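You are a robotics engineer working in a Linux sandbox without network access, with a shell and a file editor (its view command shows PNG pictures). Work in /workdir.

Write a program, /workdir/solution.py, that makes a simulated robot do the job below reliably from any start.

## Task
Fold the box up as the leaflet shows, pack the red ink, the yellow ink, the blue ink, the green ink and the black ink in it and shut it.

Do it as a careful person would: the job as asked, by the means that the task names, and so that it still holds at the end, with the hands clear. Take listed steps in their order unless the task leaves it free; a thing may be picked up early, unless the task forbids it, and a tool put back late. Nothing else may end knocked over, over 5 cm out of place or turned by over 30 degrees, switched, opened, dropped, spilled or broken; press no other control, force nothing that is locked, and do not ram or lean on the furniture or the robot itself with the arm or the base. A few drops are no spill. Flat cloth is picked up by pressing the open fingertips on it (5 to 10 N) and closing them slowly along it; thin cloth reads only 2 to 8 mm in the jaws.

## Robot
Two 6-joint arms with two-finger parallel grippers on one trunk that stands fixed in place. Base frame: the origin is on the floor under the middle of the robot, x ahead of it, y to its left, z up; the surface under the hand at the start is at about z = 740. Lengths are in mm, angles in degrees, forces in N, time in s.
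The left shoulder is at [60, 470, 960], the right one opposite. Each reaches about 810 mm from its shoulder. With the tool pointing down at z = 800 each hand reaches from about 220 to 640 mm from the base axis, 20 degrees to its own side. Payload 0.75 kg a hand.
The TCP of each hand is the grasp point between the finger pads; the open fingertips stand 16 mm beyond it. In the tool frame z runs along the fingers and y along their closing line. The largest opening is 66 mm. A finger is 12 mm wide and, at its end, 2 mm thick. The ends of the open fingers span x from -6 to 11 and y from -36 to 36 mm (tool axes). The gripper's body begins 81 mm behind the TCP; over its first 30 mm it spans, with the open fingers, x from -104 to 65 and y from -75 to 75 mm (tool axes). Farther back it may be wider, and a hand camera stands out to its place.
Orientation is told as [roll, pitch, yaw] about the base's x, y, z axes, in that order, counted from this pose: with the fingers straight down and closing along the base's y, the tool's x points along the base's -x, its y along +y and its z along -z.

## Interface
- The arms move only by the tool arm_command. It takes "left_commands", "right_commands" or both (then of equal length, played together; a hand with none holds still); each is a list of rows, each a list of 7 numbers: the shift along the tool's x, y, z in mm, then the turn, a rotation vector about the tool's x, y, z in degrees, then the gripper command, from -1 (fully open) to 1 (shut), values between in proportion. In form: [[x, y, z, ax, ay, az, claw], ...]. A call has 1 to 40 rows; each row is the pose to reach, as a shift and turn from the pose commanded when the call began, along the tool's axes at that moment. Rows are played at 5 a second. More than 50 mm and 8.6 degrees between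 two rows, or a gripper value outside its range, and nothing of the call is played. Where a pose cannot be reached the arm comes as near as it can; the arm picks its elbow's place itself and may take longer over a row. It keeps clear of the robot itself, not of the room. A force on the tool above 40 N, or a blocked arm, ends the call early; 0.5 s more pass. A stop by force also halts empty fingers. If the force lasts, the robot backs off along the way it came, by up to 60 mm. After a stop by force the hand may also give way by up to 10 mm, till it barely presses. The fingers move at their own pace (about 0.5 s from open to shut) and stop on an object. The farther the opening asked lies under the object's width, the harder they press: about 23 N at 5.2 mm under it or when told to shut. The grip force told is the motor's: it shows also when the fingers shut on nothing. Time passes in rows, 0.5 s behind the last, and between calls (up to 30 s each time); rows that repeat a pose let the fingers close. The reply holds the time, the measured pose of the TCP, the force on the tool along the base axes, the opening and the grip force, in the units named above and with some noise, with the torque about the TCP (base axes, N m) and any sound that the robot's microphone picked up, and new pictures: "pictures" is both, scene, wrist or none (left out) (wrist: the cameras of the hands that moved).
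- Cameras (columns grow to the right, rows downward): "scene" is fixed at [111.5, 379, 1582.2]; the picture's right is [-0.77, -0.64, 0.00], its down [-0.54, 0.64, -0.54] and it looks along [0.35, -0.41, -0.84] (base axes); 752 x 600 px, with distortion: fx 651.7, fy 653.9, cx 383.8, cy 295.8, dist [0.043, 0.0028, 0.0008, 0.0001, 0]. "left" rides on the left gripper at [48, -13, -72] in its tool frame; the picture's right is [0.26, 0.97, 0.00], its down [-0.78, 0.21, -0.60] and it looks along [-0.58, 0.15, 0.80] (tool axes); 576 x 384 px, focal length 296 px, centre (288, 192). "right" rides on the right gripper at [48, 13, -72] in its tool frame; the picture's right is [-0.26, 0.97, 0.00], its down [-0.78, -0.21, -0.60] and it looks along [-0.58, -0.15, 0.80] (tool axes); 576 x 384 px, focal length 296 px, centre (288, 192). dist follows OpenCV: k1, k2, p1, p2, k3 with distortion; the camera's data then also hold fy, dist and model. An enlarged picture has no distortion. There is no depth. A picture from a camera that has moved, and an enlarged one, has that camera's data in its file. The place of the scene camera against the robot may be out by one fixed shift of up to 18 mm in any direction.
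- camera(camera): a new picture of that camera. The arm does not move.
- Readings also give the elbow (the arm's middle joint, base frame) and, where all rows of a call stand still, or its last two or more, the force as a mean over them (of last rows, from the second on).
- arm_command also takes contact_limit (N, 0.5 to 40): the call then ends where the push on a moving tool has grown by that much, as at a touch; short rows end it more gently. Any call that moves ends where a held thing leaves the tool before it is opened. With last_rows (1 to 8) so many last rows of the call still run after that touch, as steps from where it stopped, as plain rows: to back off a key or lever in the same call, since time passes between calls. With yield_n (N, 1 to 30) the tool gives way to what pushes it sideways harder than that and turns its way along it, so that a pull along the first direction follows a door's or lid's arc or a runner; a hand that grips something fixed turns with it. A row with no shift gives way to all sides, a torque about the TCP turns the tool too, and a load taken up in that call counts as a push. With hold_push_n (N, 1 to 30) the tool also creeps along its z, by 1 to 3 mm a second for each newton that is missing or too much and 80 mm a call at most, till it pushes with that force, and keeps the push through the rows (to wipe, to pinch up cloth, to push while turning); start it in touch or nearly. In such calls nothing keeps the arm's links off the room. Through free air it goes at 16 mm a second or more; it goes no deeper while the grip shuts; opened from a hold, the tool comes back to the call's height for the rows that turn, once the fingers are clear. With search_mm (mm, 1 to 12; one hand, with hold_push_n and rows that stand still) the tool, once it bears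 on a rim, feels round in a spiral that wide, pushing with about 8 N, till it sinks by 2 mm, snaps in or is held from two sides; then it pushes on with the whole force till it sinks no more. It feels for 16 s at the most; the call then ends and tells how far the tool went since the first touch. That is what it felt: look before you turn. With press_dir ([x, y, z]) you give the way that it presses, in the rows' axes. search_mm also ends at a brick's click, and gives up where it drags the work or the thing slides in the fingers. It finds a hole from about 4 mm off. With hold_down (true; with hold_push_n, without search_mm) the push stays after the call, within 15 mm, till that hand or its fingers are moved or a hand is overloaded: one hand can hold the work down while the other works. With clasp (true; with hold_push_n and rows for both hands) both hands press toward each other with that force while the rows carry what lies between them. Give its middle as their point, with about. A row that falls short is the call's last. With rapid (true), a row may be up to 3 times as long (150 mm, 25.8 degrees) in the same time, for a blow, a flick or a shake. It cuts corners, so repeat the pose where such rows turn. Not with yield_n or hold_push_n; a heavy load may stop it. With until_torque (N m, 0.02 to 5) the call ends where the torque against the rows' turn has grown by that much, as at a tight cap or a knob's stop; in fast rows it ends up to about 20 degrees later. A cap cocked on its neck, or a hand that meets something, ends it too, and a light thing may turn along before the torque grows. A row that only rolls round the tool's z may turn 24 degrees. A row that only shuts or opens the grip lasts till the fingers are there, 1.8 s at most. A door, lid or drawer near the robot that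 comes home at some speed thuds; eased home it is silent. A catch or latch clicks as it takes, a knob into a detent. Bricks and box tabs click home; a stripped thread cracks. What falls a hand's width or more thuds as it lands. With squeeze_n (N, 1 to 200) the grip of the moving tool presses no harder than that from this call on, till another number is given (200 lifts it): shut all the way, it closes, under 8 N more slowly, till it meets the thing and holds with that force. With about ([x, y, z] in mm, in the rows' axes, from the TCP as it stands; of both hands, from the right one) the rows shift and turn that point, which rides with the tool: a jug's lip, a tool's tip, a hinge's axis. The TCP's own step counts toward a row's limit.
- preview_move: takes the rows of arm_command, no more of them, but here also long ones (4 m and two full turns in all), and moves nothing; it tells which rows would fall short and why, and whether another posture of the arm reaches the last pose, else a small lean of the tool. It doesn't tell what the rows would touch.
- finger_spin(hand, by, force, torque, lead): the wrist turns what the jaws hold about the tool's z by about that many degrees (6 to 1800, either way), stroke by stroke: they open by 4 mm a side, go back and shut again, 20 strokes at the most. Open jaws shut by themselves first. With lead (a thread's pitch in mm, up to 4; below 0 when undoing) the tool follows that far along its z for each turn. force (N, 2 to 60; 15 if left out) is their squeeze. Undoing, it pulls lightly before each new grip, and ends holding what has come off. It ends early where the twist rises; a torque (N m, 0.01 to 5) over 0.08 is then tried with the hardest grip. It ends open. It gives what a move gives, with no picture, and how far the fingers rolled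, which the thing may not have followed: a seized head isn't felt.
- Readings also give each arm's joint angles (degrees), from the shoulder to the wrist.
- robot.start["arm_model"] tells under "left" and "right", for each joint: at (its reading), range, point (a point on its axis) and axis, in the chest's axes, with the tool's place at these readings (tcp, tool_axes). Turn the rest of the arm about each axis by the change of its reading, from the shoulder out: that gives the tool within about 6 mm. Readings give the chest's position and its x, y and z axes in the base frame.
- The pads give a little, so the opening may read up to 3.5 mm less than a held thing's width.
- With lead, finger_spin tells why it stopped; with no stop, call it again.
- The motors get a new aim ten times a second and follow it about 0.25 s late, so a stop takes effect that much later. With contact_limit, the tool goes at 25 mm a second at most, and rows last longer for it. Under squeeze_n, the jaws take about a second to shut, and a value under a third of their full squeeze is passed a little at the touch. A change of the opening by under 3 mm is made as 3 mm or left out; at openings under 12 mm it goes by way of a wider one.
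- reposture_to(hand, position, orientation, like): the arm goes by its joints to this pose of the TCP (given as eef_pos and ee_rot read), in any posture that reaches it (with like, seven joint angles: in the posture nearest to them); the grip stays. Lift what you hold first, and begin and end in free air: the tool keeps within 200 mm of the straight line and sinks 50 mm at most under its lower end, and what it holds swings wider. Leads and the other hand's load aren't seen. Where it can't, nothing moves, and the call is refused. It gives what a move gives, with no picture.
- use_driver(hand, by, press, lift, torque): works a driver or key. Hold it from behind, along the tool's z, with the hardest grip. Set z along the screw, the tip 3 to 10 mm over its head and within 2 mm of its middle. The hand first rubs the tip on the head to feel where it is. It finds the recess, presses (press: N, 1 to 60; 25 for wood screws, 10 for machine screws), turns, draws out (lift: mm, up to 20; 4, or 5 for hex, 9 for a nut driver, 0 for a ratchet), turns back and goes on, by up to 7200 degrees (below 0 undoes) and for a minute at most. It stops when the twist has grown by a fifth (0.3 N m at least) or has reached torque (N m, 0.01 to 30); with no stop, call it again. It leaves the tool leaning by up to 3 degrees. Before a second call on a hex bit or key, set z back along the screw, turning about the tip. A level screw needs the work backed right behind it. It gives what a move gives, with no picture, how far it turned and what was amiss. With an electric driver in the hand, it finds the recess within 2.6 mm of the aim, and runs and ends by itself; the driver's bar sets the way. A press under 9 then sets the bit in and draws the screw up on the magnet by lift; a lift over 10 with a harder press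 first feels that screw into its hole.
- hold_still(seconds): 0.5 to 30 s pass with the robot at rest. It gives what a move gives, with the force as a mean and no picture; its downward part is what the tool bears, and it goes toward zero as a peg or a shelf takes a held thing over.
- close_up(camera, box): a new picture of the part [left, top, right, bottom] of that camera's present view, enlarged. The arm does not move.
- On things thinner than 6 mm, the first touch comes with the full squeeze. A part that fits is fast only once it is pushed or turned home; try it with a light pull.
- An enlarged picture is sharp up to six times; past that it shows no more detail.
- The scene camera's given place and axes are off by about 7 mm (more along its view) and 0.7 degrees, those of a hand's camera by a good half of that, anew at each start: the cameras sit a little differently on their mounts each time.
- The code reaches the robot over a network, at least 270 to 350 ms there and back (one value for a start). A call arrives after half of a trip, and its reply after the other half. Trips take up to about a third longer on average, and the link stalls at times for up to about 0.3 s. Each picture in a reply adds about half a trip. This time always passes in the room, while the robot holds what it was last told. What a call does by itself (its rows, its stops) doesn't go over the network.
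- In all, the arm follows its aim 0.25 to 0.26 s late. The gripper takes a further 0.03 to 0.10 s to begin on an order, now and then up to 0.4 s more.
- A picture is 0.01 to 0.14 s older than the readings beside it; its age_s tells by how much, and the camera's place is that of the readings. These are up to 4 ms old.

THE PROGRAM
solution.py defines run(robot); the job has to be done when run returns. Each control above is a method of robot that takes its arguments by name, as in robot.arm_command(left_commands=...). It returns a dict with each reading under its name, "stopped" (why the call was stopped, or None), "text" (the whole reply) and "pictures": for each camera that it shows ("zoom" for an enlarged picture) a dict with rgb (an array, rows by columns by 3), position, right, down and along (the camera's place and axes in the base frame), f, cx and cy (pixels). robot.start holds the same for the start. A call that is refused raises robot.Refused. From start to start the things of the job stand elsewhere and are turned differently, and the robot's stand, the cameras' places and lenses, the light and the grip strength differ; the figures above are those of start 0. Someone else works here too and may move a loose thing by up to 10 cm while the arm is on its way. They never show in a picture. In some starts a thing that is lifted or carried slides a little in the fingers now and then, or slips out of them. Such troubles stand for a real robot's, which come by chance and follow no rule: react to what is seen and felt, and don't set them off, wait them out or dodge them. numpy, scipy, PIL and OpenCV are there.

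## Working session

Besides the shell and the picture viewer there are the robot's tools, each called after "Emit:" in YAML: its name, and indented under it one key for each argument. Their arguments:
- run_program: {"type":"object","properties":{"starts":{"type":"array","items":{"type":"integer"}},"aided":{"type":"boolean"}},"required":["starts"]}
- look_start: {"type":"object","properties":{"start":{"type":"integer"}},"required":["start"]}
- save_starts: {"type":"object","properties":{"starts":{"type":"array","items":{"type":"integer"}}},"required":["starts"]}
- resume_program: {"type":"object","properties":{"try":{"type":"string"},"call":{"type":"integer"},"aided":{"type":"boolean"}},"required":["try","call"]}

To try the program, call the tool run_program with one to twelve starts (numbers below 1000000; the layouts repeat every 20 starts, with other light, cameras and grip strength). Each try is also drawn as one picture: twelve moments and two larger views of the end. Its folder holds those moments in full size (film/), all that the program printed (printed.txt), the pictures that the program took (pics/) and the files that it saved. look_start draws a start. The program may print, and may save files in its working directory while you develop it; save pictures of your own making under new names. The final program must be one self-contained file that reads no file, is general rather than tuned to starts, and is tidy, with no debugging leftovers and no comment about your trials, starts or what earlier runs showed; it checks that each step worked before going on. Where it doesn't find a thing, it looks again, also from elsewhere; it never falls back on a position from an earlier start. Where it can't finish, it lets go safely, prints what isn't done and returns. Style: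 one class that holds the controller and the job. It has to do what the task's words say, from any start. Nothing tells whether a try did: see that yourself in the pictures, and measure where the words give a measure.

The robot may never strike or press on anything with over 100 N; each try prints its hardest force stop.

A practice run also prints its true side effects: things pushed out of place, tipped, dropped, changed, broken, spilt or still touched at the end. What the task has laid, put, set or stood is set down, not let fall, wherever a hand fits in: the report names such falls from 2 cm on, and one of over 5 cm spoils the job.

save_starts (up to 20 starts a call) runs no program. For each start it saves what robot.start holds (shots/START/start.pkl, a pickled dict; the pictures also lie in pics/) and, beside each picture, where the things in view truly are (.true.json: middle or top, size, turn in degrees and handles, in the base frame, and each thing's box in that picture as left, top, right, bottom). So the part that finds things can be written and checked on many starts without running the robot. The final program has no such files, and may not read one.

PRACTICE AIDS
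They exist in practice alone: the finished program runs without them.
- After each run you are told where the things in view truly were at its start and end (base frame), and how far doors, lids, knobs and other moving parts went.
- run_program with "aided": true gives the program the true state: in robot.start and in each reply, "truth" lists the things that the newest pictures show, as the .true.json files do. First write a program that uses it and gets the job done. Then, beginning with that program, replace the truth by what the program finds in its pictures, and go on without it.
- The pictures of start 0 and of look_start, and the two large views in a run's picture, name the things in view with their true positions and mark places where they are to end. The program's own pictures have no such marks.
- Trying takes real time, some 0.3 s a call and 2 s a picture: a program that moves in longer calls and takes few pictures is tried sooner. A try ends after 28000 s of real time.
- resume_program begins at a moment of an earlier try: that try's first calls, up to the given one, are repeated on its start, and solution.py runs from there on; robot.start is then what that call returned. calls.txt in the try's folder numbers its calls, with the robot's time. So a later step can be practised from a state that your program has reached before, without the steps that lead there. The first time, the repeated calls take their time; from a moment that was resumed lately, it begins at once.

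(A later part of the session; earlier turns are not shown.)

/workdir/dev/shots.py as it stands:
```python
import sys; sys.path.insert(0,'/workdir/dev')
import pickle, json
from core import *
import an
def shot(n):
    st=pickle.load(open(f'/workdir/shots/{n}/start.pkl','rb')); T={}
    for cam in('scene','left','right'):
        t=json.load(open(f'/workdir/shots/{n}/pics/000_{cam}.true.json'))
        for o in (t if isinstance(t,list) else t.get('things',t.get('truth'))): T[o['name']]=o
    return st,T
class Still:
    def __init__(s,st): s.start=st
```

```bash
cd /workdir/dev; python lg.py 60_96 528 590; python lg.py p 60_96 "[(538,540),(579,593)]" 3 620; cat t2.py
```

```text
528 hold | [ 45 -60 34] aim[ 48 -67 14] F[ 2 -9 -2] op9/17 | [-5 65 5] aim[-4 65 4] F[-0 2 4] op0/26
529 arm_ | [ 44 -61 28] aim[ 48 -68  5] F[-0 2 21] op9/17 | [-5 65 5] aim[-4 65 4] F[-1 -1 2] op0/26
530 hold | [ 44 -61 27] aim[ 48 -68  5] F[ 2 -2 19] op9/16 | [-5 65 5] aim[-4 65 4] F[ 0 -0 2] op0/26
531 arm_ | [ 44 -61 27] aim[ 48 -68  5] F[-3 5 -2] op9/17 | [-5 65 5] aim[-4 65 4] F[1 2 4] op0/25
532 arm_ | [ 44 -59 27] aim[ 48 -68  5] F[-3 6 -2] op26/0 | [-5 65 5] aim[-4 65 4] F[0 1 3] op0/26
533 arm_ | [ 45 -61 35] aim[ 48 -68 20] F[-3 6 -4] op26/0 | [-5 65 5] aim[-4 65 4] F[0 1 3] op0/25
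534 arm_ | [ 49 -67 132] aim[ 48 -68 120] F[ 1 -3 -6] op26/0 | [-5 65 5] aim[-4 65 4] F[ 0 -0 4] op0/26
535 arm_ | [ 49 -66 133] aim[ 48 -68 120] F[ 0 -1 -6] op26/0 | [-10 63 25] aim[-4 65 20] F[-7 -4 -8] op0/26
536 arm_ | [ 49 -66 134] aim[ 48 -68 120] F[-1 3 -4] op26/0 | [ -6 64 125] aim[ -4 65 120] F[ 1 1 -6] op0/26
537 hold | [ 49 -66 135] aim[ 48 -68 120] F[-0 4 -4] op26/0 | [ -6 64 125] aim[ -4 65 120] F[ 1 -0 -6] op0/26
541 arm_ | [ 51 -73 138] aim[ 51 -76 120] F[-1 5 -3] op26/0 | [ 38 140 156] aim[ 40 140 150] F[-10 -3 -3] op66/0
542 arm_ | [ 49 -68 133] aim[ 48 -69 120] F[ 8 -18 -3] op26/0 | [ 39 141 156] aim[ 40 140 150] F[-8 -2 -3] op66/0
543 arm_ | [ 47 -64 89] aim[ 48 -69 75] F[-1 5 4] op26/0 | [ 39 141 156] aim[ 40 140 150] F[-8 -3 -1] op66/0
544 hold | [ 46 -64 88] aim[ 48 -69 75] F[-2 3 3] op26/0 | [ 40 141 155] aim[ 40 140 150] F[-8 -2 -2] op66/0
545 hold | [ 47 -64 87] aim[ 48 -69 75] F[1 2 3] op26/0 | [ 40 141 155] aim[ 40 140 150] F[-6 -3 -2] op66/0
546 arm_ | [ 47 -64 87] aim[ 48 -69 75] F[-1 2 2] op26/0 | [ 40 141 155] aim[ 40 140 150] F[-7 -3 -4] op66/0
547 arm_ | [ 47 -64 86] aim[ 48 -69 75] F[ 1 -3 2] op34/0 | [ 40 141 156] aim[ 40 140 150] F[-5 -2 -2] op66/0
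548 arm_ | [ 48 -67 163] aim[ 48 -69 150] F[ 2 -3 -6] op34/0 | [ 40 141 156] aim[ 40 140 150] F[-5 -3 -3] op66/0
549 repo | [ 48 -67 163] aim[ 48 -69 150] F[ 2 -5 2] op34/0 | [ 40 141 156] aim[ 40 140 150] F[-5 -2 -3] op66/0
550 arm_ | [ 48 -67 162] aim[ 48 -69 150] F[ 3 -5 2] op34/0 | [ 41 141 156] aim[ 40 140 150] F[-5 -2 -3] op66/0
551 arm_ | [ 48 -67 161] aim[ 48 -69 150] F[ 1 -3 2] op34/0 | [ 41 141 156] aim[ 40 140 150] F[-4 -3 -3] op66/0
552 arm_ | [ 48 -67 161] aim[ 48 -69 150] F[ 3 -5 2] op34/0 | [ 41 141 156] aim[ 40 140 150] F[-4 -2 -3] op66/0
553 repo | [ 48 -67 161] aim[ 48 -69 150] F[ 3 -4 2] op34/0 | [ 41 141 153] aim[ 40 140 150] F[5 2 1] op66/0
554 arm_ | [ 49 -73 196] aim[ 50 -74 190] F[ 3 -5 -4] op34/0 | [ 41 140 153] aim[ 40 140 150] F[5 2 2] op66/0
555 arm_ | [  4 -539 262] aim[  4 -543 260] F[-8 2 4] op66/0 | [ 40 140 154] aim[ 40 140 150] F[4 2 2] op66/0
556 arm_ | [  4 -540 261] aim[  4 -543 260] F[-8 2 4] op66/0 | [ 40 140 188] aim[ 40 140 190] F[-0 1 -6] op66/0
557 arm_ | [  5 -540 261] aim[  4 -543 260] F[-6 2 2] op66/0 | [ 24 318 259] aim[ 23 317 260] F[-0 -0 -7] op66/0
558 arm_ | [  2 -170 241] aim[ -0 -170 245] F[ 8 -9 -3] op66/0 | [ 23 319 261] aim[ 23 317 260] F[-3 -0 -5] op66/0
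559 arm_ | [  2 -169 242] aim[ -0 -170 245] F[ 6 -7 -3] op66/0 | [ 1 201 244] aim[ 0 200 245] F[ 7 4 -1] op66/0
560 hold | [  1 -168 242] aim[ -0 -170 245] F[ 5 -7 -3] op66/0 | [ 0 200 244] aim[ 0 200 245] F[ 7 5 -3] op66/0
566 arm_ | [  0 -168 242] aim[ -1 -170 245] F[ 4 -5 -0] op66/0 | [ 37 139 151] aim[ 40 140 150] F[-1 0 4] op66/0
567 arm_ | [ 47 -69 119] aim[ 48 -69 120] F[ 9 -18 -2] op24/0 | [ 39 140 149] aim[ 40 140 150] F[-1 0 4] op66/0
568 arm_ | [ 48 -69 76] aim[ 48 -69 75] F[-2 4 4] op24/0 | [ 39 140 149] aim[ 40 140 150] F[-1 1 3] op66/0
569 hold | [ 48 -69 74] aim[ 48 -69 75] F[-2 2 3] op24/0 | [ 40 140 148] aim[ 40 140 150] F[-1 1 3] op66/0
573 arm_ | [ 49 -73  5] aim[ 48 -69 10] F[ 3 -7 3] op24/0 | [ 41 140 148] aim[ 41 140 150] F[1 1 2] op66/0
574 arm_ | [ 50 -70  6] aim[ 48 -67 10] F[ 7 -17  2] op8/33 | [ 41 140 148] aim[ 41 140 150] F[0 1 1] op66/0
575 hold | [ 50 -69  6] aim[ 48 -67 10] F[ 7 -16  2] op8/33 | [ 41 140 148] aim[ 41 140 150] F[1 1 2] op66/0
578 arm_ | [ 27 -103  5] aim[ 25 -101  10] F[-7 15 -2] op8/33 | [ 39 140 148] aim[ 39 140 150] F[2 0 2] op66/0
579 hold | [ 49 -70  5] aim[ 47 -68 10] F[-7 14 -4] op8/33 | [ 56 173 148] aim[ 56 173 150] F[1 0 1] op66/0
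582 arm_ | [ 49 -70  6] aim[ 47 -67 10] F[-6 12 -4] op8/33 | [ 55 174 147] aim[ 54 174 150] F[1 1 1] op66/0
583 arm_ | [ 48 -70  6] aim[ 47 -67 10] F[-5 9 -3] op8/33 | [ 1 324 118] aim[ -0 325 120] F[ 7 -3 2] op0/23
584 arm_ | [ 48 -70  6] aim[ 47 -67 10] F[-5 9 -3] op8/33 | [ 0 326 39] aim[ -0 325 40] F[ 6 -2 5] op0/23
585 arm_ | [ 49 -73  6] aim[ 47 -71 11] F[-7 11 -5] op8/33 | [ -0 327 38] aim[ -0 325 40] F[ 5 -1 5] op0/24
586 arm_ | [ 49 -73  7] aim[ 47 -71 11] F[-6 10 -4] op8/34 | [ -3 263 40] aim[ -0 262 41] F[-7 0 -8] op0/23
587 arm_ | [ 47 -71  5] aim[ 47 -67 10] F[ 8 -15  7] op8/33 | [ -2 253 84] aim[ 0 253 85] F[-7 2 -7] op0/24
588 arm_ | [ 47 -70  5] aim[ 47 -67 10] F[ 5 -10  4] op8/33 | [ -0 37 197] aim[ -0 37 197] F[ 9 8 -2] op0/24
589 hold | [ 46 -70  5] aim[ 47 -67 10] F[ 3 -7 6] op8/33 | [ -1 35 197] aim[ -0 37 197] F[ 5 4 -1] op0/23
590 arm_ | [ 46 -70  5] aim[ 47 -67 10] F[-1 -1 6] op8/33 | [ -1 265 171] aim[ 0 265 174] F[ 1 -2 -7] op0/23
from lg import *
K=['box front wall','box wall top','box inner wall','box right side','box left side','box right front ear','box left front ear','box right back ear','box left back ear','box back wall']
for r,a,b in (('56_66',352,380),('56_63',440,448)):
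    print(r)
    for e in load(r)[0]:
        if a<=e['n']<=b and e['call'] in('arm_command','hold_still'):
            j=job(e);T={x['name']:x for x in e.get('truth') or []}
            if 'box' in T: print(e['n'],(inverse(j.box)@j.where('right'))[:3,3],j.box[:3,:3].T@e['right_force'],round(e['right_opening'],1),round(e['right_finger_force']),T['box']['centre'],T['box']['tilt'],[round(T[k]['now']) if k in T else None for k in K],e['extra'])
```

View /workdir/v.png

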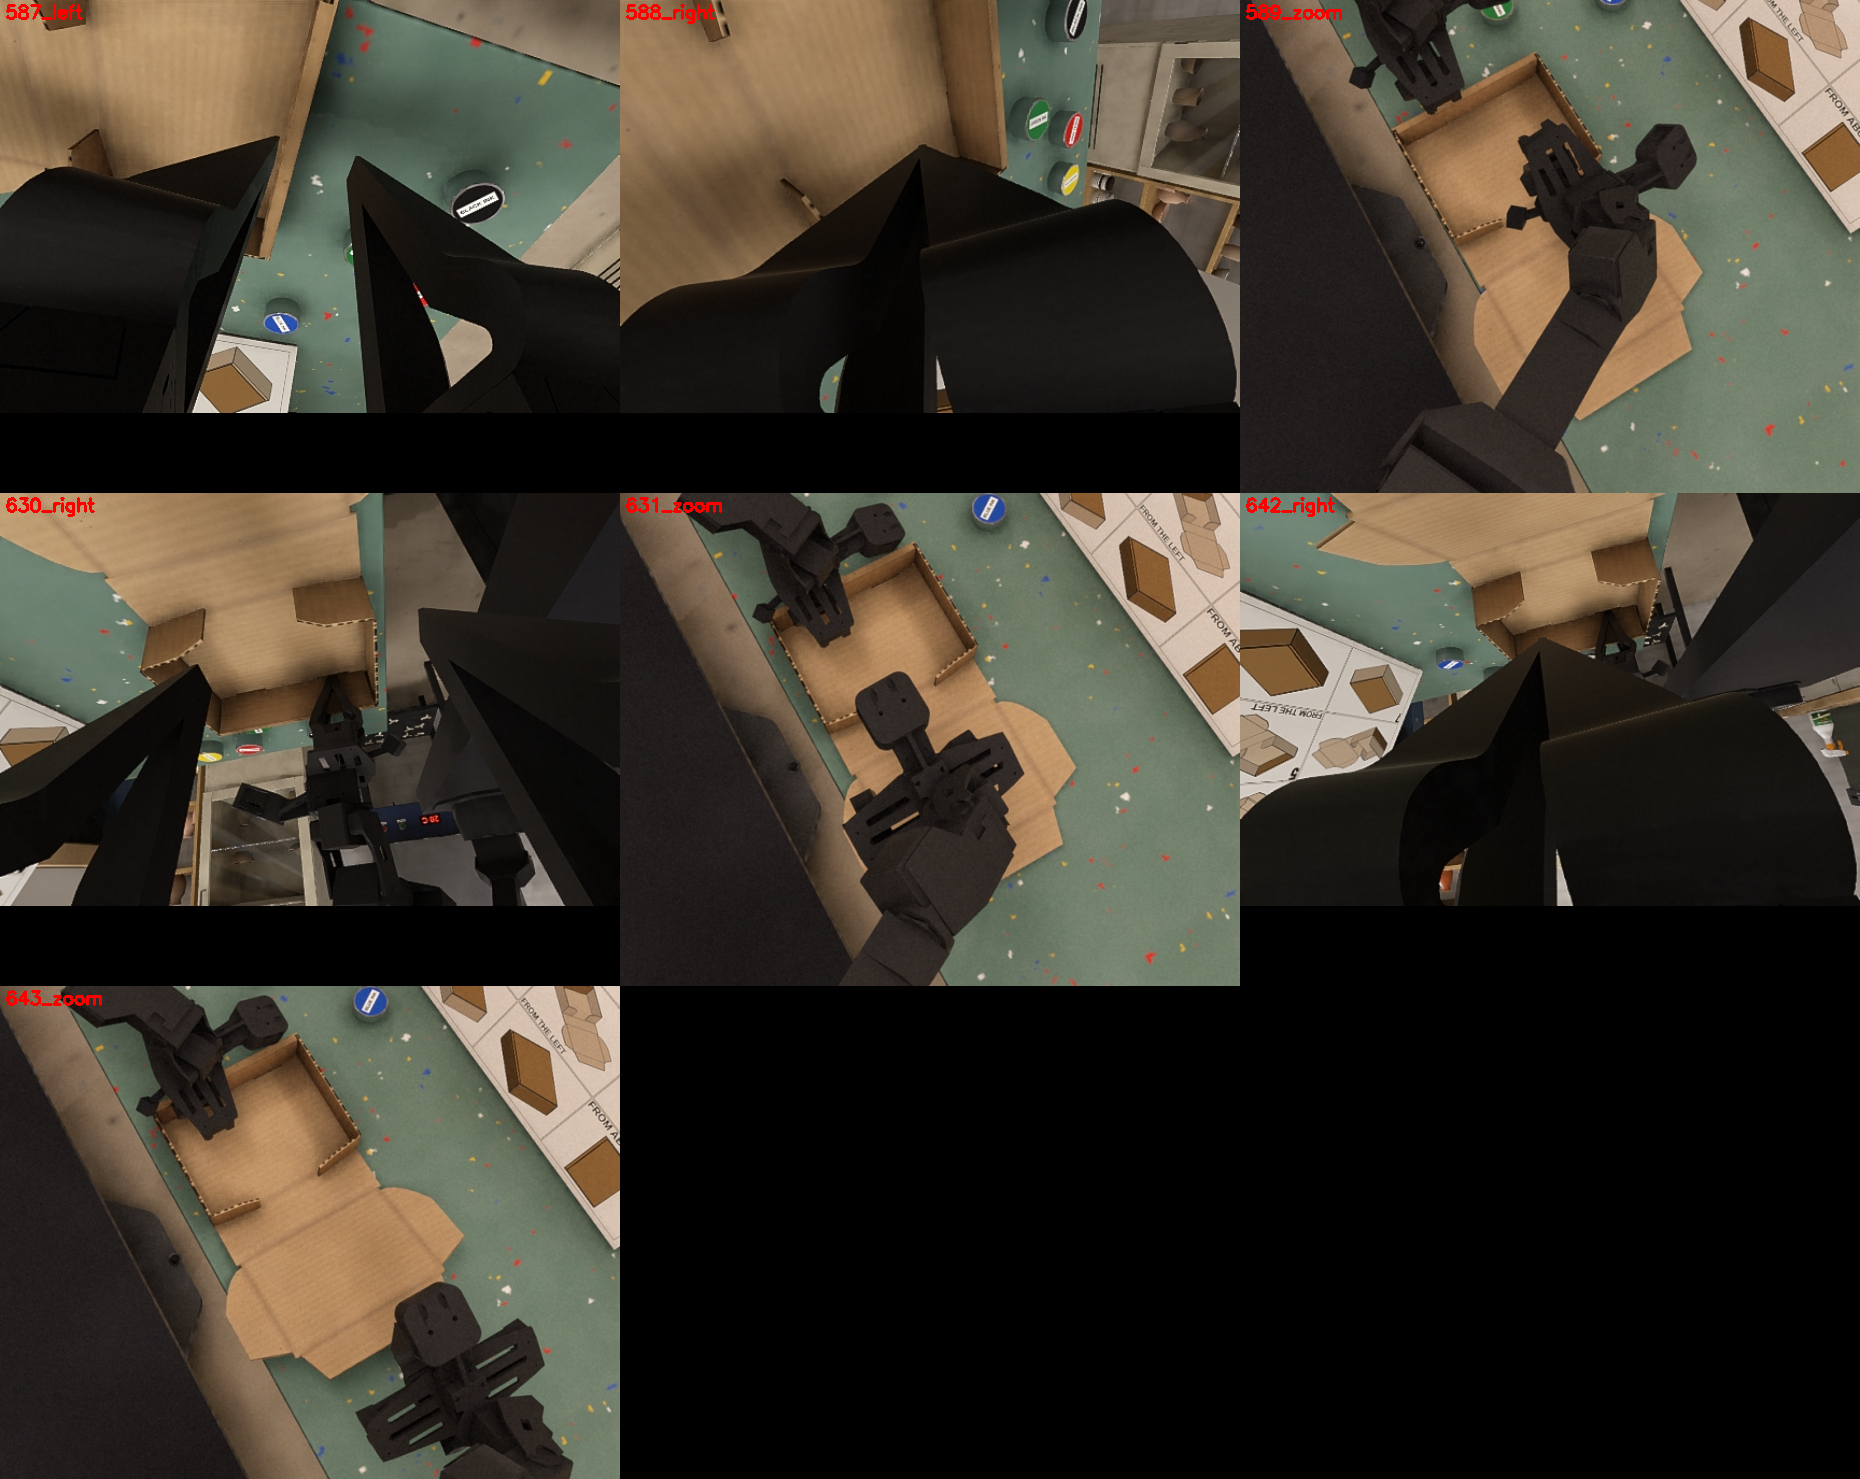

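```bash
cd /workdir/dev; ls; wc -l parts/*; cat parts/00_head* parts/10_arm*
```

```text
an.py
build.py
con.py
core.py
dall
data11.py
dry.py
e1.py
e2.py
e3.py
ed.py
geom.py
harness.py
harness_v1.py
lg.py
lib0.py
model.py
o1.py
o2.py
o3.py
o4.py
o5.py
opt.py
parts
parts_v1
parts_v2
parts_v3
parts_v4
parts_v5
parts_v6
parts_v7
rolls.py
sag.py
sag2.py
sag3.py
sag4.py
sag5.py
shots.py
t1.py
t2.py
t3.py
t4.py
t5.py
t6.py
t_cal.py
t_cal2.py
t_cal3.py
t_cal4.py
t_ink.py
t_ink2.py
t_reach.py
t_track.py
tail.py
top.py
tr.py
x1.py
x2.py
x3.py
x4.py
x5.py
x6.py
x7.py
x8.py
x9.py
xl.py
xlid.py
xs.py
   178 parts/00_head.py
   112 parts/05_blank.py
   257 parts/10_arm.py
    77 parts/20_cam.py
   144 parts/30_calib.py
   140 parts/40_track.py
   106 parts/45_inks.py
   120 parts/50_hold.py
   192 parts/60_fold.py
   104 parts/65_lid.py
   167 parts/70_pack.py
    79 parts/75_shut.py
    99 parts/90_job.py
  1775 total
"""Folds a roll-end mailer box from its flat blank, packs five ink pots in it and shuts it."""
from collections import Counter, namedtuple
from contextlib import suppress
from itertools import product

import cv2
import numpy as np
from scipy.ndimage import gaussian_filter, map_coordinates
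from scipy.optimize import least_squares, minimize
from scipy.spatial import cKDTree
from scipy.spatial.transform import Rotation

HANDS = ("left", "right")
OTHER = {"left": "right", "right": "left"}
UP = np.array([0.0, 0.0, 1.0])

# Arm: link lengths (mm); joint limits, how far a pose may ask for more, the easy range, and the lag that friction causes (degrees).
UPPER_ARM = np.array([59.55, 0.0, 300.0])
FOREARM = 300.0
WRIST_TO_TCP = 199.7
JOINT_LOW = np.array([-170.0, -100.0, 16.0, -171.0, -101.0, -171.0])
JOINT_HIGH = np.array([170.0, 68.0, 174.0, 171.0, 122.0, 171.0])
JOINT_SLACK = np.array([0.0, 0.0, 0.0, 0.0, 0.0, 20.0])
EASY_LOW = np.array([-165.0, -95.0, 36.0, -105.0, 14.0, -166.0])
EASY_HIGH = np.array([165.0, 67.0, 169.0, 105.0, 117.0, 166.0])
JOINT_SIGN = {"left": np.array([-1, 1, 1, -1, 1, -1]), "right": np.ones(6)}
JOINT_LAG = np.array([0.13, 0.44, 0.3, 0.14, 0.27, 0.13])
JOINT_STIFFNESS = np.array([200.0, 240.0, 300.0, 150.0, 200.0, 20.0])
NOMINAL_TOOL = np.array([[1, 0, 0, 2.3], [0, 1, 0, 0], [0, 0, 1, 16.0], [0, 0, 0, 1]])
FULL_OPEN = 66.0
CARD = 3.0
POT_RADIUS, POT_HEIGHT = 21.0, 21.0
# How high a pot is carried: over the other pots, and over the box's walls.
LOW_CARRY, HIGH_CARRY = 36.0, 68.0
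SETTING_TIME = 7.0
LEAFLET_LEAN = 25.0
# The table's colour as logarithms of red, green and blue over green.
TABLE_TINT = np.array([-0.16, 0.0, -0.13])
# The part of the table in the arms' reach, as a grid of points.
MAP_STEP = 2.0
TABLE_MAP = np.stack(np.meshgrid(np.arange(180, 760, MAP_STEP), np.arange(-420, 420, MAP_STEP), 0.0, indexing="ij"), -1)[:, :, 0]
INKS = ("red", "yellow", "blue", "green", "black")
# Where a hand looks at the blank from: swivel, dip, roll and distance.
BLANK_LOOKOUTS = ((0, 70, 0, 230), (35, 55, 60, 170), (-40, 60, -70, 170), (0, 45, 100, 150), (20, 75, -100, 130), (-25, 50, 20, 120))
# Where a hand looks for the pots and the leaflet from: x, y and the azimuth of its fingers.
TABLE_LOOKOUTS = (("left", 430, 90, -70), ("left", 480, 200, -20), ("left", 400, -60, -80), ("left", 330, 150, -110), ("right", 440, -130, 60))
# Where the box's floor lies for each stage of the work, so that both arms reach what they need.
STATIONS = {"far side": (360, -180), "near side": (424, -175), "far ears": (355, -205), "front wall": (345, -185),
            "roll": (340, -100), "lid": (365, -80)}

# A pose of the fingertips, with the opening to have there and the force to push with.
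Waypoint = namedtuple("Waypoint", "pose opening force", defaults=(None, (0.0, 0.0, 0.0)))


def unit(v):
    v = np.asarray(v, float)
    return v / np.linalg.norm(v)


def turn(axis, degrees):
    """Rotation matrix about an axis (0, 1, 2 or a vector)."""
    x, y, z = np.eye(3)[axis] if np.isscalar(axis) else unit(axis)
    cross = np.array([[0, -z, y], [z, 0, -x], [-y, x, 0]])
    a = np.radians(degrees)
    return np.eye(3) + np.sin(a) * cross + (1 - np.cos(a)) * cross @ cross


def pose(rotation=None, position=(0, 0, 0)):
    m = np.eye(4)
    if rotation is not None:
        m[:3, :3] = rotation
    m[:3, 3] = position
    return m


def shift(x=0.0, y=0.0, z=0.0):
    return pose(None, (x, y, z))


def small_pose(v):
    """Pose from a shift (mm) and a rotation vector (degrees)."""
    return pose(Rotation.from_rotvec(v[3:6], degrees=True).as_matrix(), v[:3])


def hinge(point, axis, degrees):
    r = turn(axis, degrees)
    return pose(r, np.asarray(point) - r @ point)


def inverse(m):
    return pose(m[:3, :3].T, -m[:3, :3].T @ m[:3, 3])


def apply(m, points):
    return np.asarray(points, float) @ m[:3, :3].T + m[:3, 3]


def rotation_vector(r):
    return Rotation.from_matrix(r[:3, :3]).as_rotvec(degrees=True)


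def blend(a, b, s):
    r = Rotation.from_rotvec(s * rotation_vector(inverse(a) @ b), degrees=True).as_matrix()
    return pose(a[:3, :3] @ r, a[:3, 3] + s * (b[:3, 3] - a[:3, 3]))


def aim(position, along, closing):
    """Hand pose from the fingertips' place, the way they point and their closing line."""
    z = unit(along)
    y = unit(np.asarray(closing, float) - z * (z @ closing))
    return pose(np.column_stack([np.cross(y, z), y, z]), position)


def heading(azimuth, dip):
    """Unit vector at an azimuth, pointing down by dip degrees."""
    a, d = np.radians([azimuth, dip])
    return np.array([np.cos(a) * np.cos(d), np.sin(a) * np.cos(d), -np.sin(d)])


def facing(azimuth, dip, roll=0.0):
    """Hand attitude with the fingers along a heading; without roll they close along a level line."""
    return aim([0, 0, 0], heading(azimuth, dip), heading(azimuth + 90, 0)) @ pose(turn(2, roll))


def scooping(way, lean, tilt=0.0, twist=0.0, opening=FULL_OPEN):
    """Hand pose with one open fingertip at the origin, its inner face turned against `way` and up by `lean`."""
    inward = -turn(2, twist) @ [*way, 0.0]
    face = turn(np.cross(inward, UP), lean) @ inward
    along = turn(face, tilt) @ turn(np.cross(inward, UP), lean) @ -UP
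    return aim([0, 0, 0], along, -face) @ shift(y=-opening / 2)


def block(low, high, spacing=8.0):
    """Points that fill a block."""
    axes = [np.linspace(a, b, 2 + int(abs(b - a) / spacing)) for a, b in zip(low, high)]
    return np.stack(np.meshgrid(*axes), -1).reshape(-1, 3)


def hand_shape(opening):
    """Points on the fingers and the body of a hand, from the point between the fingertips."""
    fingers = [(x, side * (opening / 2 + y), -back) for side in (-1, 1) for back in np.arange(0, 76, 4.0)
               for x in np.linspace(-4.8 - 0.34 * back, 4.8 + 0.3 * back, 3 + int(back / 12)) for y in (0.09 * back, 2.7 + 0.31 * back)]
    return np.vstack([fingers, block((-24, -75, -125), (20, 75, -97), 14), block((-22, -opening / 2 - 22, -97), (20, opening / 2 + 22, -75), 14),
                      block((-107, -24, -152), (-60, 24, -108), 16), block((20, -25, -110), (64, 25, -84), 14), block((-32, -36, -235), (28, 36, -150), 20)])


def clearance(tree, hand_pose, shape, enough):
    """How far a hand stays from the points of a search tree, up to `enough` mm."""
    return min(tree.query(apply(hand_pose, shape), distance_upper_bound=enough)[0].min(), enough)


def ramp(value, low, high):
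    return np.clip((value - low) / (high - low), 0, 1)


def correlation(a, b):
    a, b = a - a.mean(), b - b.mean()
    return a @ b / np.sqrt((a @ a) * (b @ b) + 1e-9)


def yaw_of(m):
    return np.degrees(np.arctan2(m[1, 0], m[0, 0]))


def wrap(degrees):
    return (degrees + 180.0) % 360.0 - 180.0


class GiveUp(Exception):
    """A step cannot be finished."""


class OutOfReach(GiveUp):
    """A planned pose lies outside the arm's range."""


class Stopped(GiveUp):
    """The robot ended a move early."""


class InkBoxPacker:
    """The controller of both arms and the job."""

    def __init__(self, robot):
        self.robot = robot
        self.reading = robot.start
        chest = np.array(robot.start["chest position"])
        self.shoulder = {h: chest + robot.start["arm_model"][h]["point"][1] for h in HANDS}
        self.offset = {h: np.zeros(6) for h in HANDS}
        self.tool = {h: NOMINAL_TOOL for h in HANDS}
        self.mount = {h: inverse(self.read_tcp(h)) @ self.camera_pose(robot.start["pictures"][h]) for h in HANDS}
        self.command = {h: self.read_tcp(h) for h in HANDS}
        self.goal = {h: self.read_joints(h) for h in HANDS}
        self.lead = {h: np.zeros(6) for h in HANDS}
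        self.force = {h: np.zeros(3) for h in HANDS}
        self.opening = {h: FULL_OPEN for h in HANDS}
        self.scene = {k: v for k, v in robot.start["pictures"]["scene"].items() if k != "rgb"}
        self.scene_pose = self.camera_pose(self.scene)
        self.balance = {camera: (0.02, np.zeros(3, np.float32)) for camera in (*HANDS, "scene")}
        self.table, self.leaflet = 740.0, (560.0, 160.0)
        self.box, self.angles, self.set_creases = None, {}, set()
        self.holding, self.wall_grip = {h: None for h in HANDS}, None
        self.inks, self.packed, self.clicks, self.tries = {}, set(), 0, Counter()
        self.bare = np.zeros(TABLE_MAP.shape[:2], np.uint8)

    # ---------------------------------------------------------------- kinematics

    def read_tcp(self, hand):
        r = Rotation.from_euler("xyz", self.reading[hand + "_ee_rot"], degrees=True).as_matrix()
        return pose(r @ np.diag([-1.0, 1.0, -1.0]), self.reading[hand + "_eef_pos"])

    def read_joints(self, hand):
        coarse = np.array(self.reading[hand + "_joint angles"])[[0, 1, 3, 4, 5, 6]] * JOINT_SIGN[hand]
        fine = self.solve_joints(hand, self.read_tcp(hand), coarse)
        return fine if fine is not None and np.abs(fine - coarse).max() < 0.5 else coarse

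    def links(self, hand, q):
        """Elbow, wrist and the pose of the TCP for the joint angles q."""
        r = turn(2, q[0]) @ turn(1, q[1])
        elbow = self.shoulder[hand] + r @ UPPER_ARM
        r = r @ turn(1, q[2])
        wrist = elbow + FOREARM * r[:, 2]
        r = r @ turn(2, q[3]) @ turn(1, q[4]) @ turn(2, q[5])
        return elbow, wrist, pose(r, wrist + WRIST_TO_TCP * r[:, 2])

    def solve_joints(self, hand, tcp, near):
        """The joint angles nearest to `near` that give this TCP pose, or None."""
        w = tcp[:3, 3] - WRIST_TO_TCP * tcp[:3, 2] - self.shoulder[hand]
        span, upper = np.linalg.norm(w), np.linalg.norm(UPPER_ARM)
        if not 60.0 < span < upper + FOREARM:
            return None
        waist = np.degrees(np.arctan2(w[1], w[0]))
        lean = np.arctan2(np.hypot(w[0], w[1]), w[2])
        first = lean - np.arccos((upper**2 + span**2 - FOREARM**2) / (2 * upper * span))
        second = np.degrees(lean + np.arccos((FOREARM**2 + span**2 - upper**2) / (2 * FOREARM * span)))
        first = np.degrees(first - np.arctan2(UPPER_ARM[0], UPPER_ARM[2]))
        r = (turn(2, waist) @ turn(1, second)).T @ tcp[:3, :3]
        wrist = np.degrees([np.arctan2(r[1, 2], r[0, 2]), np.arccos(np.clip(r[2, 2], -1, 1)),
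                            np.arctan2(r[2, 1], -r[2, 0])])
        options = [near[3:] + wrap(o - near[3:]) for o in (wrist, wrist * [1, -1, 1] + [180, 0, 180])]
        return np.r_[waist, first, second - first, min(options, key=lambda o: np.abs(o - near[3:]).sum())]

    def outward(self, hand, point):
        """The azimuth from a shoulder to a point."""
        return np.degrees(np.arctan2(*(point - self.shoulder[hand])[1::-1]))

    def hand_at(self, hand, q):
        """True pose of the point between the fingertips for the joint readings q."""
        return self.links(hand, q + self.offset[hand])[2] @ self.tool[hand]

    def joints_for(self, hand, target, near):
        q = self.solve_joints(hand, target @ inverse(self.tool[hand]), near + self.offset[hand])
        if q is not None:
            q = q - self.offset[hand]
            allowed = np.clip(q, JOINT_LOW, JOINT_HIGH)
            if np.all(np.abs(q - allowed) <= JOINT_SLACK):
                return allowed
        raise OutOfReach(f"the {hand} hand cannot reach {np.round(target[:3, 3])}")

    def where(self, hand):
        return self.hand_at(hand, self.read_joints(hand))

    def target(self, hand):
        return self.hand_at(hand, self.goal[hand])

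    def give(self, hand, q):
        """How far the joints sag under the arm's weight, and how far friction makes them lag (degrees)."""
        elbow, wrist, tcp = self.links(hand, q)
        outward = heading(q[0], 0.0)
        load = outward @ (elbow - self.shoulder[hand] + 0.62 * (wrist - elbow) + 0.1 * (tcp[:3, 3] - wrist)) / 1000.0
        return np.array([0, 0.19 + 3.14 * load, 0.34, 0, 0.07, 0]), JOINT_LAG + [0, 1.87 * max(load, 0.0), 0, 0, 0, 0]

    def strain(self, hand, q, force):
        """How far the joints' aims must lie beyond q for the fingertips to push with this force."""
        elbow, wrist, _ = self.links(hand, q)
        r, axes = np.eye(3), []
        for axis, angle in zip((2, 1, 1, 2, 1, 2), q):
            axes.append(r[:, axis])
            r = r @ turn(axis, angle)
        levers = (self.hand_at(hand, q)[:3, 3] - np.array([self.shoulder[hand]] * 2 + [elbow] + [wrist] * 3)) / 1000.0
        return np.degrees((np.cross(axes, levers) @ force) / JOINT_STIFFNESS)

    # ---------------------------------------------------------------- motion

    def plan(self, hand, waypoints, step):
        """Rows of (joint angles, opening, force) along straight lines through the waypoints."""
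        q, opening, force = self.goal[hand], self.opening[hand], self.force[hand]
        here, rows = self.hand_at(hand, q), []
        for point in waypoints:
            point = point if isinstance(point, Waypoint) else Waypoint(point)
            wider = 0.0 if point.opening is None else point.opening - opening
            harder = np.asarray(point.force, float) - force
            way = inverse(here) @ point.pose
            count = int(np.ceil(max(np.linalg.norm(way[:3, 3]) / step, np.linalg.norm(rotation_vector(way)) / min(5.5, 0.5 * step),
                                    np.linalg.norm(harder) / 6.0, 0.5)))
            for s in np.arange(1, count + 1) / count:
                q = self.joints_for(hand, blend(here, point.pose, s), q)
                rows.append((q, opening + s * wider, force + s * harder))
            here, (_, opening, force) = point.pose, rows[-1]
        return rows

    def plan_swing(self, hand, target, opening=None):
        """Rows straight through joint space to the target, for long moves in free air."""
        start, end, count = self.goal[hand], self.posture(hand, target), 1
        while True:
            qs = [start + (end - start) * i / count for i in range(count + 1)]
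            tcps = [self.links(hand, q)[2] for q in qs]
            ways = [inverse(a) @ b for a, b in zip(tcps, tcps[1:])]
            excess = max(max(np.linalg.norm(w[:3, 3]) / 28.0, np.linalg.norm(rotation_vector(w)) / 6.0) for w in ways)
            excess = max(excess, np.abs(end - start).max() / count / 10.0)
            if excess <= 1.0:
                return [(q, self.opening[hand] if opening is None else opening, np.zeros(3)) for q in qs[1:]]
            count = max(count + 1, int(count * excess))

    def posture(self, hand, target):
        """Joint angles for a pose, with the wrist bent downward."""
        q = self.solve_joints(hand, target @ inverse(self.tool[hand]), np.array([0, 0, 0, 0, 90.0, 0]))
        if q is None:
            raise OutOfReach(f"the {hand} hand cannot reach {np.round(target[:3, 3])}")
        if q[4] < 0:
            q[3:] = wrap(q[3:] * [1, -1, 1] + [180, 0, 180])
        return self.joints_for(hand, target, q)

    def play(self, plans, **options):
        """Plays planned rows, with each joint aimed ahead by its sag, lag and strain."""
        count = max(len(rows) for rows in plans.values())
        plans = {h: rows + rows[-1:] * (count - len(rows)) for h, rows in plans.items()}
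        for first in range(0, count, 40):
            commands = {}
            for hand, rows in plans.items():
                origin, commands[hand + "_commands"] = inverse(self.command[hand]), []
                for q, opening, force in rows[first:first + 40]:
                    sag, lag = self.give(hand, q)
                    aimed = q + self.strain(hand, q, force)
                    change = aimed - self.goal[hand] - self.strain(hand, self.goal[hand], self.force[hand])
                    self.lead[hand] = np.clip(self.lead[hand] + 3.0 * change, -lag, lag)
                    self.goal[hand], self.opening[hand], self.force[hand] = q, opening, force
                    wanted = self.links(hand, aimed + self.lead[hand] - sag)[2]
                    way = inverse(self.command[hand]) @ wanted
                    length = max(1.0, np.linalg.norm(way[:3, 3]) / 46.0, np.linalg.norm(rotation_vector(way)) / 8.0)
                    self.command[hand] = blend(self.command[hand], wanted, 1.0 / length)
                    row = origin @ self.command[hand]
                    claw = float(np.clip(1.0 - 2.0 * opening / FULL_OPEN, -1.0, 1.0))
                    commands[hand + "_commands"].append([*map(float, row[:3, 3]), *map(float, rotation_vector(row)), claw])
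            self.note(self.robot.arm_command(**commands, **options))
            if self.reading["stopped"] or "short by" in self.reading["text"]:
                for hand in HANDS:
                    self.goal[hand], self.command[hand], self.force[hand] = self.read_joints(hand), self.read_tcp(hand), np.zeros(3)
                raise Stopped(self.reading["stopped"] or "a row fell short")

    def move(self, hand, *waypoints, step=24.0, **options):
        return self.play({hand: self.plan(hand, waypoints, step)}, **options)

    def swing(self, hand, target, opening=None):
        return self.play({hand: self.plan_swing(hand, target, opening)})

    def glide(self, hand, places, target):
        """Takes the fingertips through places to a pose, with the wrist's joints turning evenly all the way."""
        start, end = self.goal[hand], self.posture(hand, target)
        path = np.array([self.target(hand)[:3, 3], *places, target[:3, 3]])
        lengths = np.r_[0.0, np.cumsum(np.linalg.norm(np.diff(path, axis=0), axis=1))]
        count, rows = 1 + int(max(lengths[-1] / 16.0, np.abs(end - start).max() / 4.5)), []
        for s in np.arange(1, count + 1) / count:
            q, place = start + s * (end - start), [np.interp(s * lengths[-1], lengths, column) for column in path.T]
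            q[:3] = least_squares(lambda arm: self.hand_at(hand, np.r_[arm, q[3:]])[:3, 3] - place, q[:3], bounds=(JOINT_LOW[:3], JOINT_HIGH[:3])).x
            rows.append((q, self.opening[hand], np.zeros(3)))
        return self.play({hand: rows})

    def grip(self, hand, opening, rows=3, **options):
        return self.play({hand: [(self.goal[hand], opening, self.force[hand])] * rows}, **options)

    def wait(self, seconds):
        self.note(self.robot.hold_still(seconds=seconds))

    def note(self, reply):
        """Keeps a reply's readings, and takes the tray as locked once its tabs are heard to click."""
        self.reading = reply
        clicks = sum(line.count("click") for line in reply["text"].splitlines() if line.startswith("heard"))
        if clicks and self.holding["left"] == "wall":
            self.clicks, self.set_creases = self.clicks + clicks, set(LOCKED)
            self.angles.update(LOCKED)

    def anchor(self, hand):
        """Sends the arm to its goal as an absolute pose, so that the pose which rows count from is known."""
        q = self.goal[hand] - self.give(hand, self.goal[hand])[0]
        self.command[hand], self.lead[hand] = self.links(hand, q)[2], np.zeros(6)
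        angles = Rotation.from_matrix(self.command[hand][:3, :3] @ np.diag([-1.0, 1.0, -1.0])).as_euler("xyz", degrees=True)
        self.note(self.robot.reposture_to(hand=hand, position=self.command[hand][:3, 3].tolist(), orientation=angles.tolist(),
                                          like=np.insert(q * JOINT_SIGN[hand], 2, 0.0).tolist()))

    def within_reach(self, hand, target):
        """The pose, drawn toward the shoulder as far as the arm needs it to be."""
        wrist = apply(target @ inverse(self.tool[hand]), [0, 0, -WRIST_TO_TCP]) - self.shoulder[hand]
        excess = np.hypot(*wrist[:2]) - np.sqrt(max(592.0**2 - wrist[2] ** 2, 1.0))
        return shift(*(-max(excess, 0.0) * unit(wrist[:2]))) @ target

    def at_ease(self, hand, target):
        """Whether the arm reaches a pose with room to spare and with its wrist well bent."""
        try:
            q = self.posture(hand, target)
        except OutOfReach:
            return False
        return np.all(q > EASY_LOW) and np.all(q < EASY_HIGH)

    def raised(self, hand, target, height):
        """The pose lifted to a height over the table."""
        lift = self.table + height - target[2, 3]
        return self.within_reach(hand, shift(z=lift) @ target) if lift > 0 else target

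    def rise(self, hand, height):
        return Waypoint(self.raised(hand, self.target(hand), height))

    def travel(self, hand, target, opening=None, height=120.0):
        """Takes a hand up, over and down to a pose."""
        self.let_go(hand)
        if self.target(hand)[2, 3] < self.table + height - 10:
            self.move(hand, self.rise(hand, height))
        self.swing(hand, self.raised(hand, target, height), opening)
        if self.table + height > target[2, 3] + 1:
            self.move(hand, target)
        self.check_arrival(hand)

    def check_arrival(self, hand):
        """Makes sure that a hand in free air is where it was sent."""
        for _ in range(2):
            if np.linalg.norm((self.where(hand) - self.target(hand))[:3, 3]) < 12.0:
                return
            self.wait(1)
        raise GiveUp(f"the {hand} hand has not arrived")

    def park(self, hand):
        """Takes a hand out to its own side, clear of the work."""
        target = shift(330, np.sign(self.shoulder[hand][1]) * 430, self.table + 260) @ facing(0, 90)
        if np.linalg.norm(self.target(hand)[:3, 3] - target[:3, 3]) > 30:
            self.travel(hand, target, FULL_OPEN, 190)
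```

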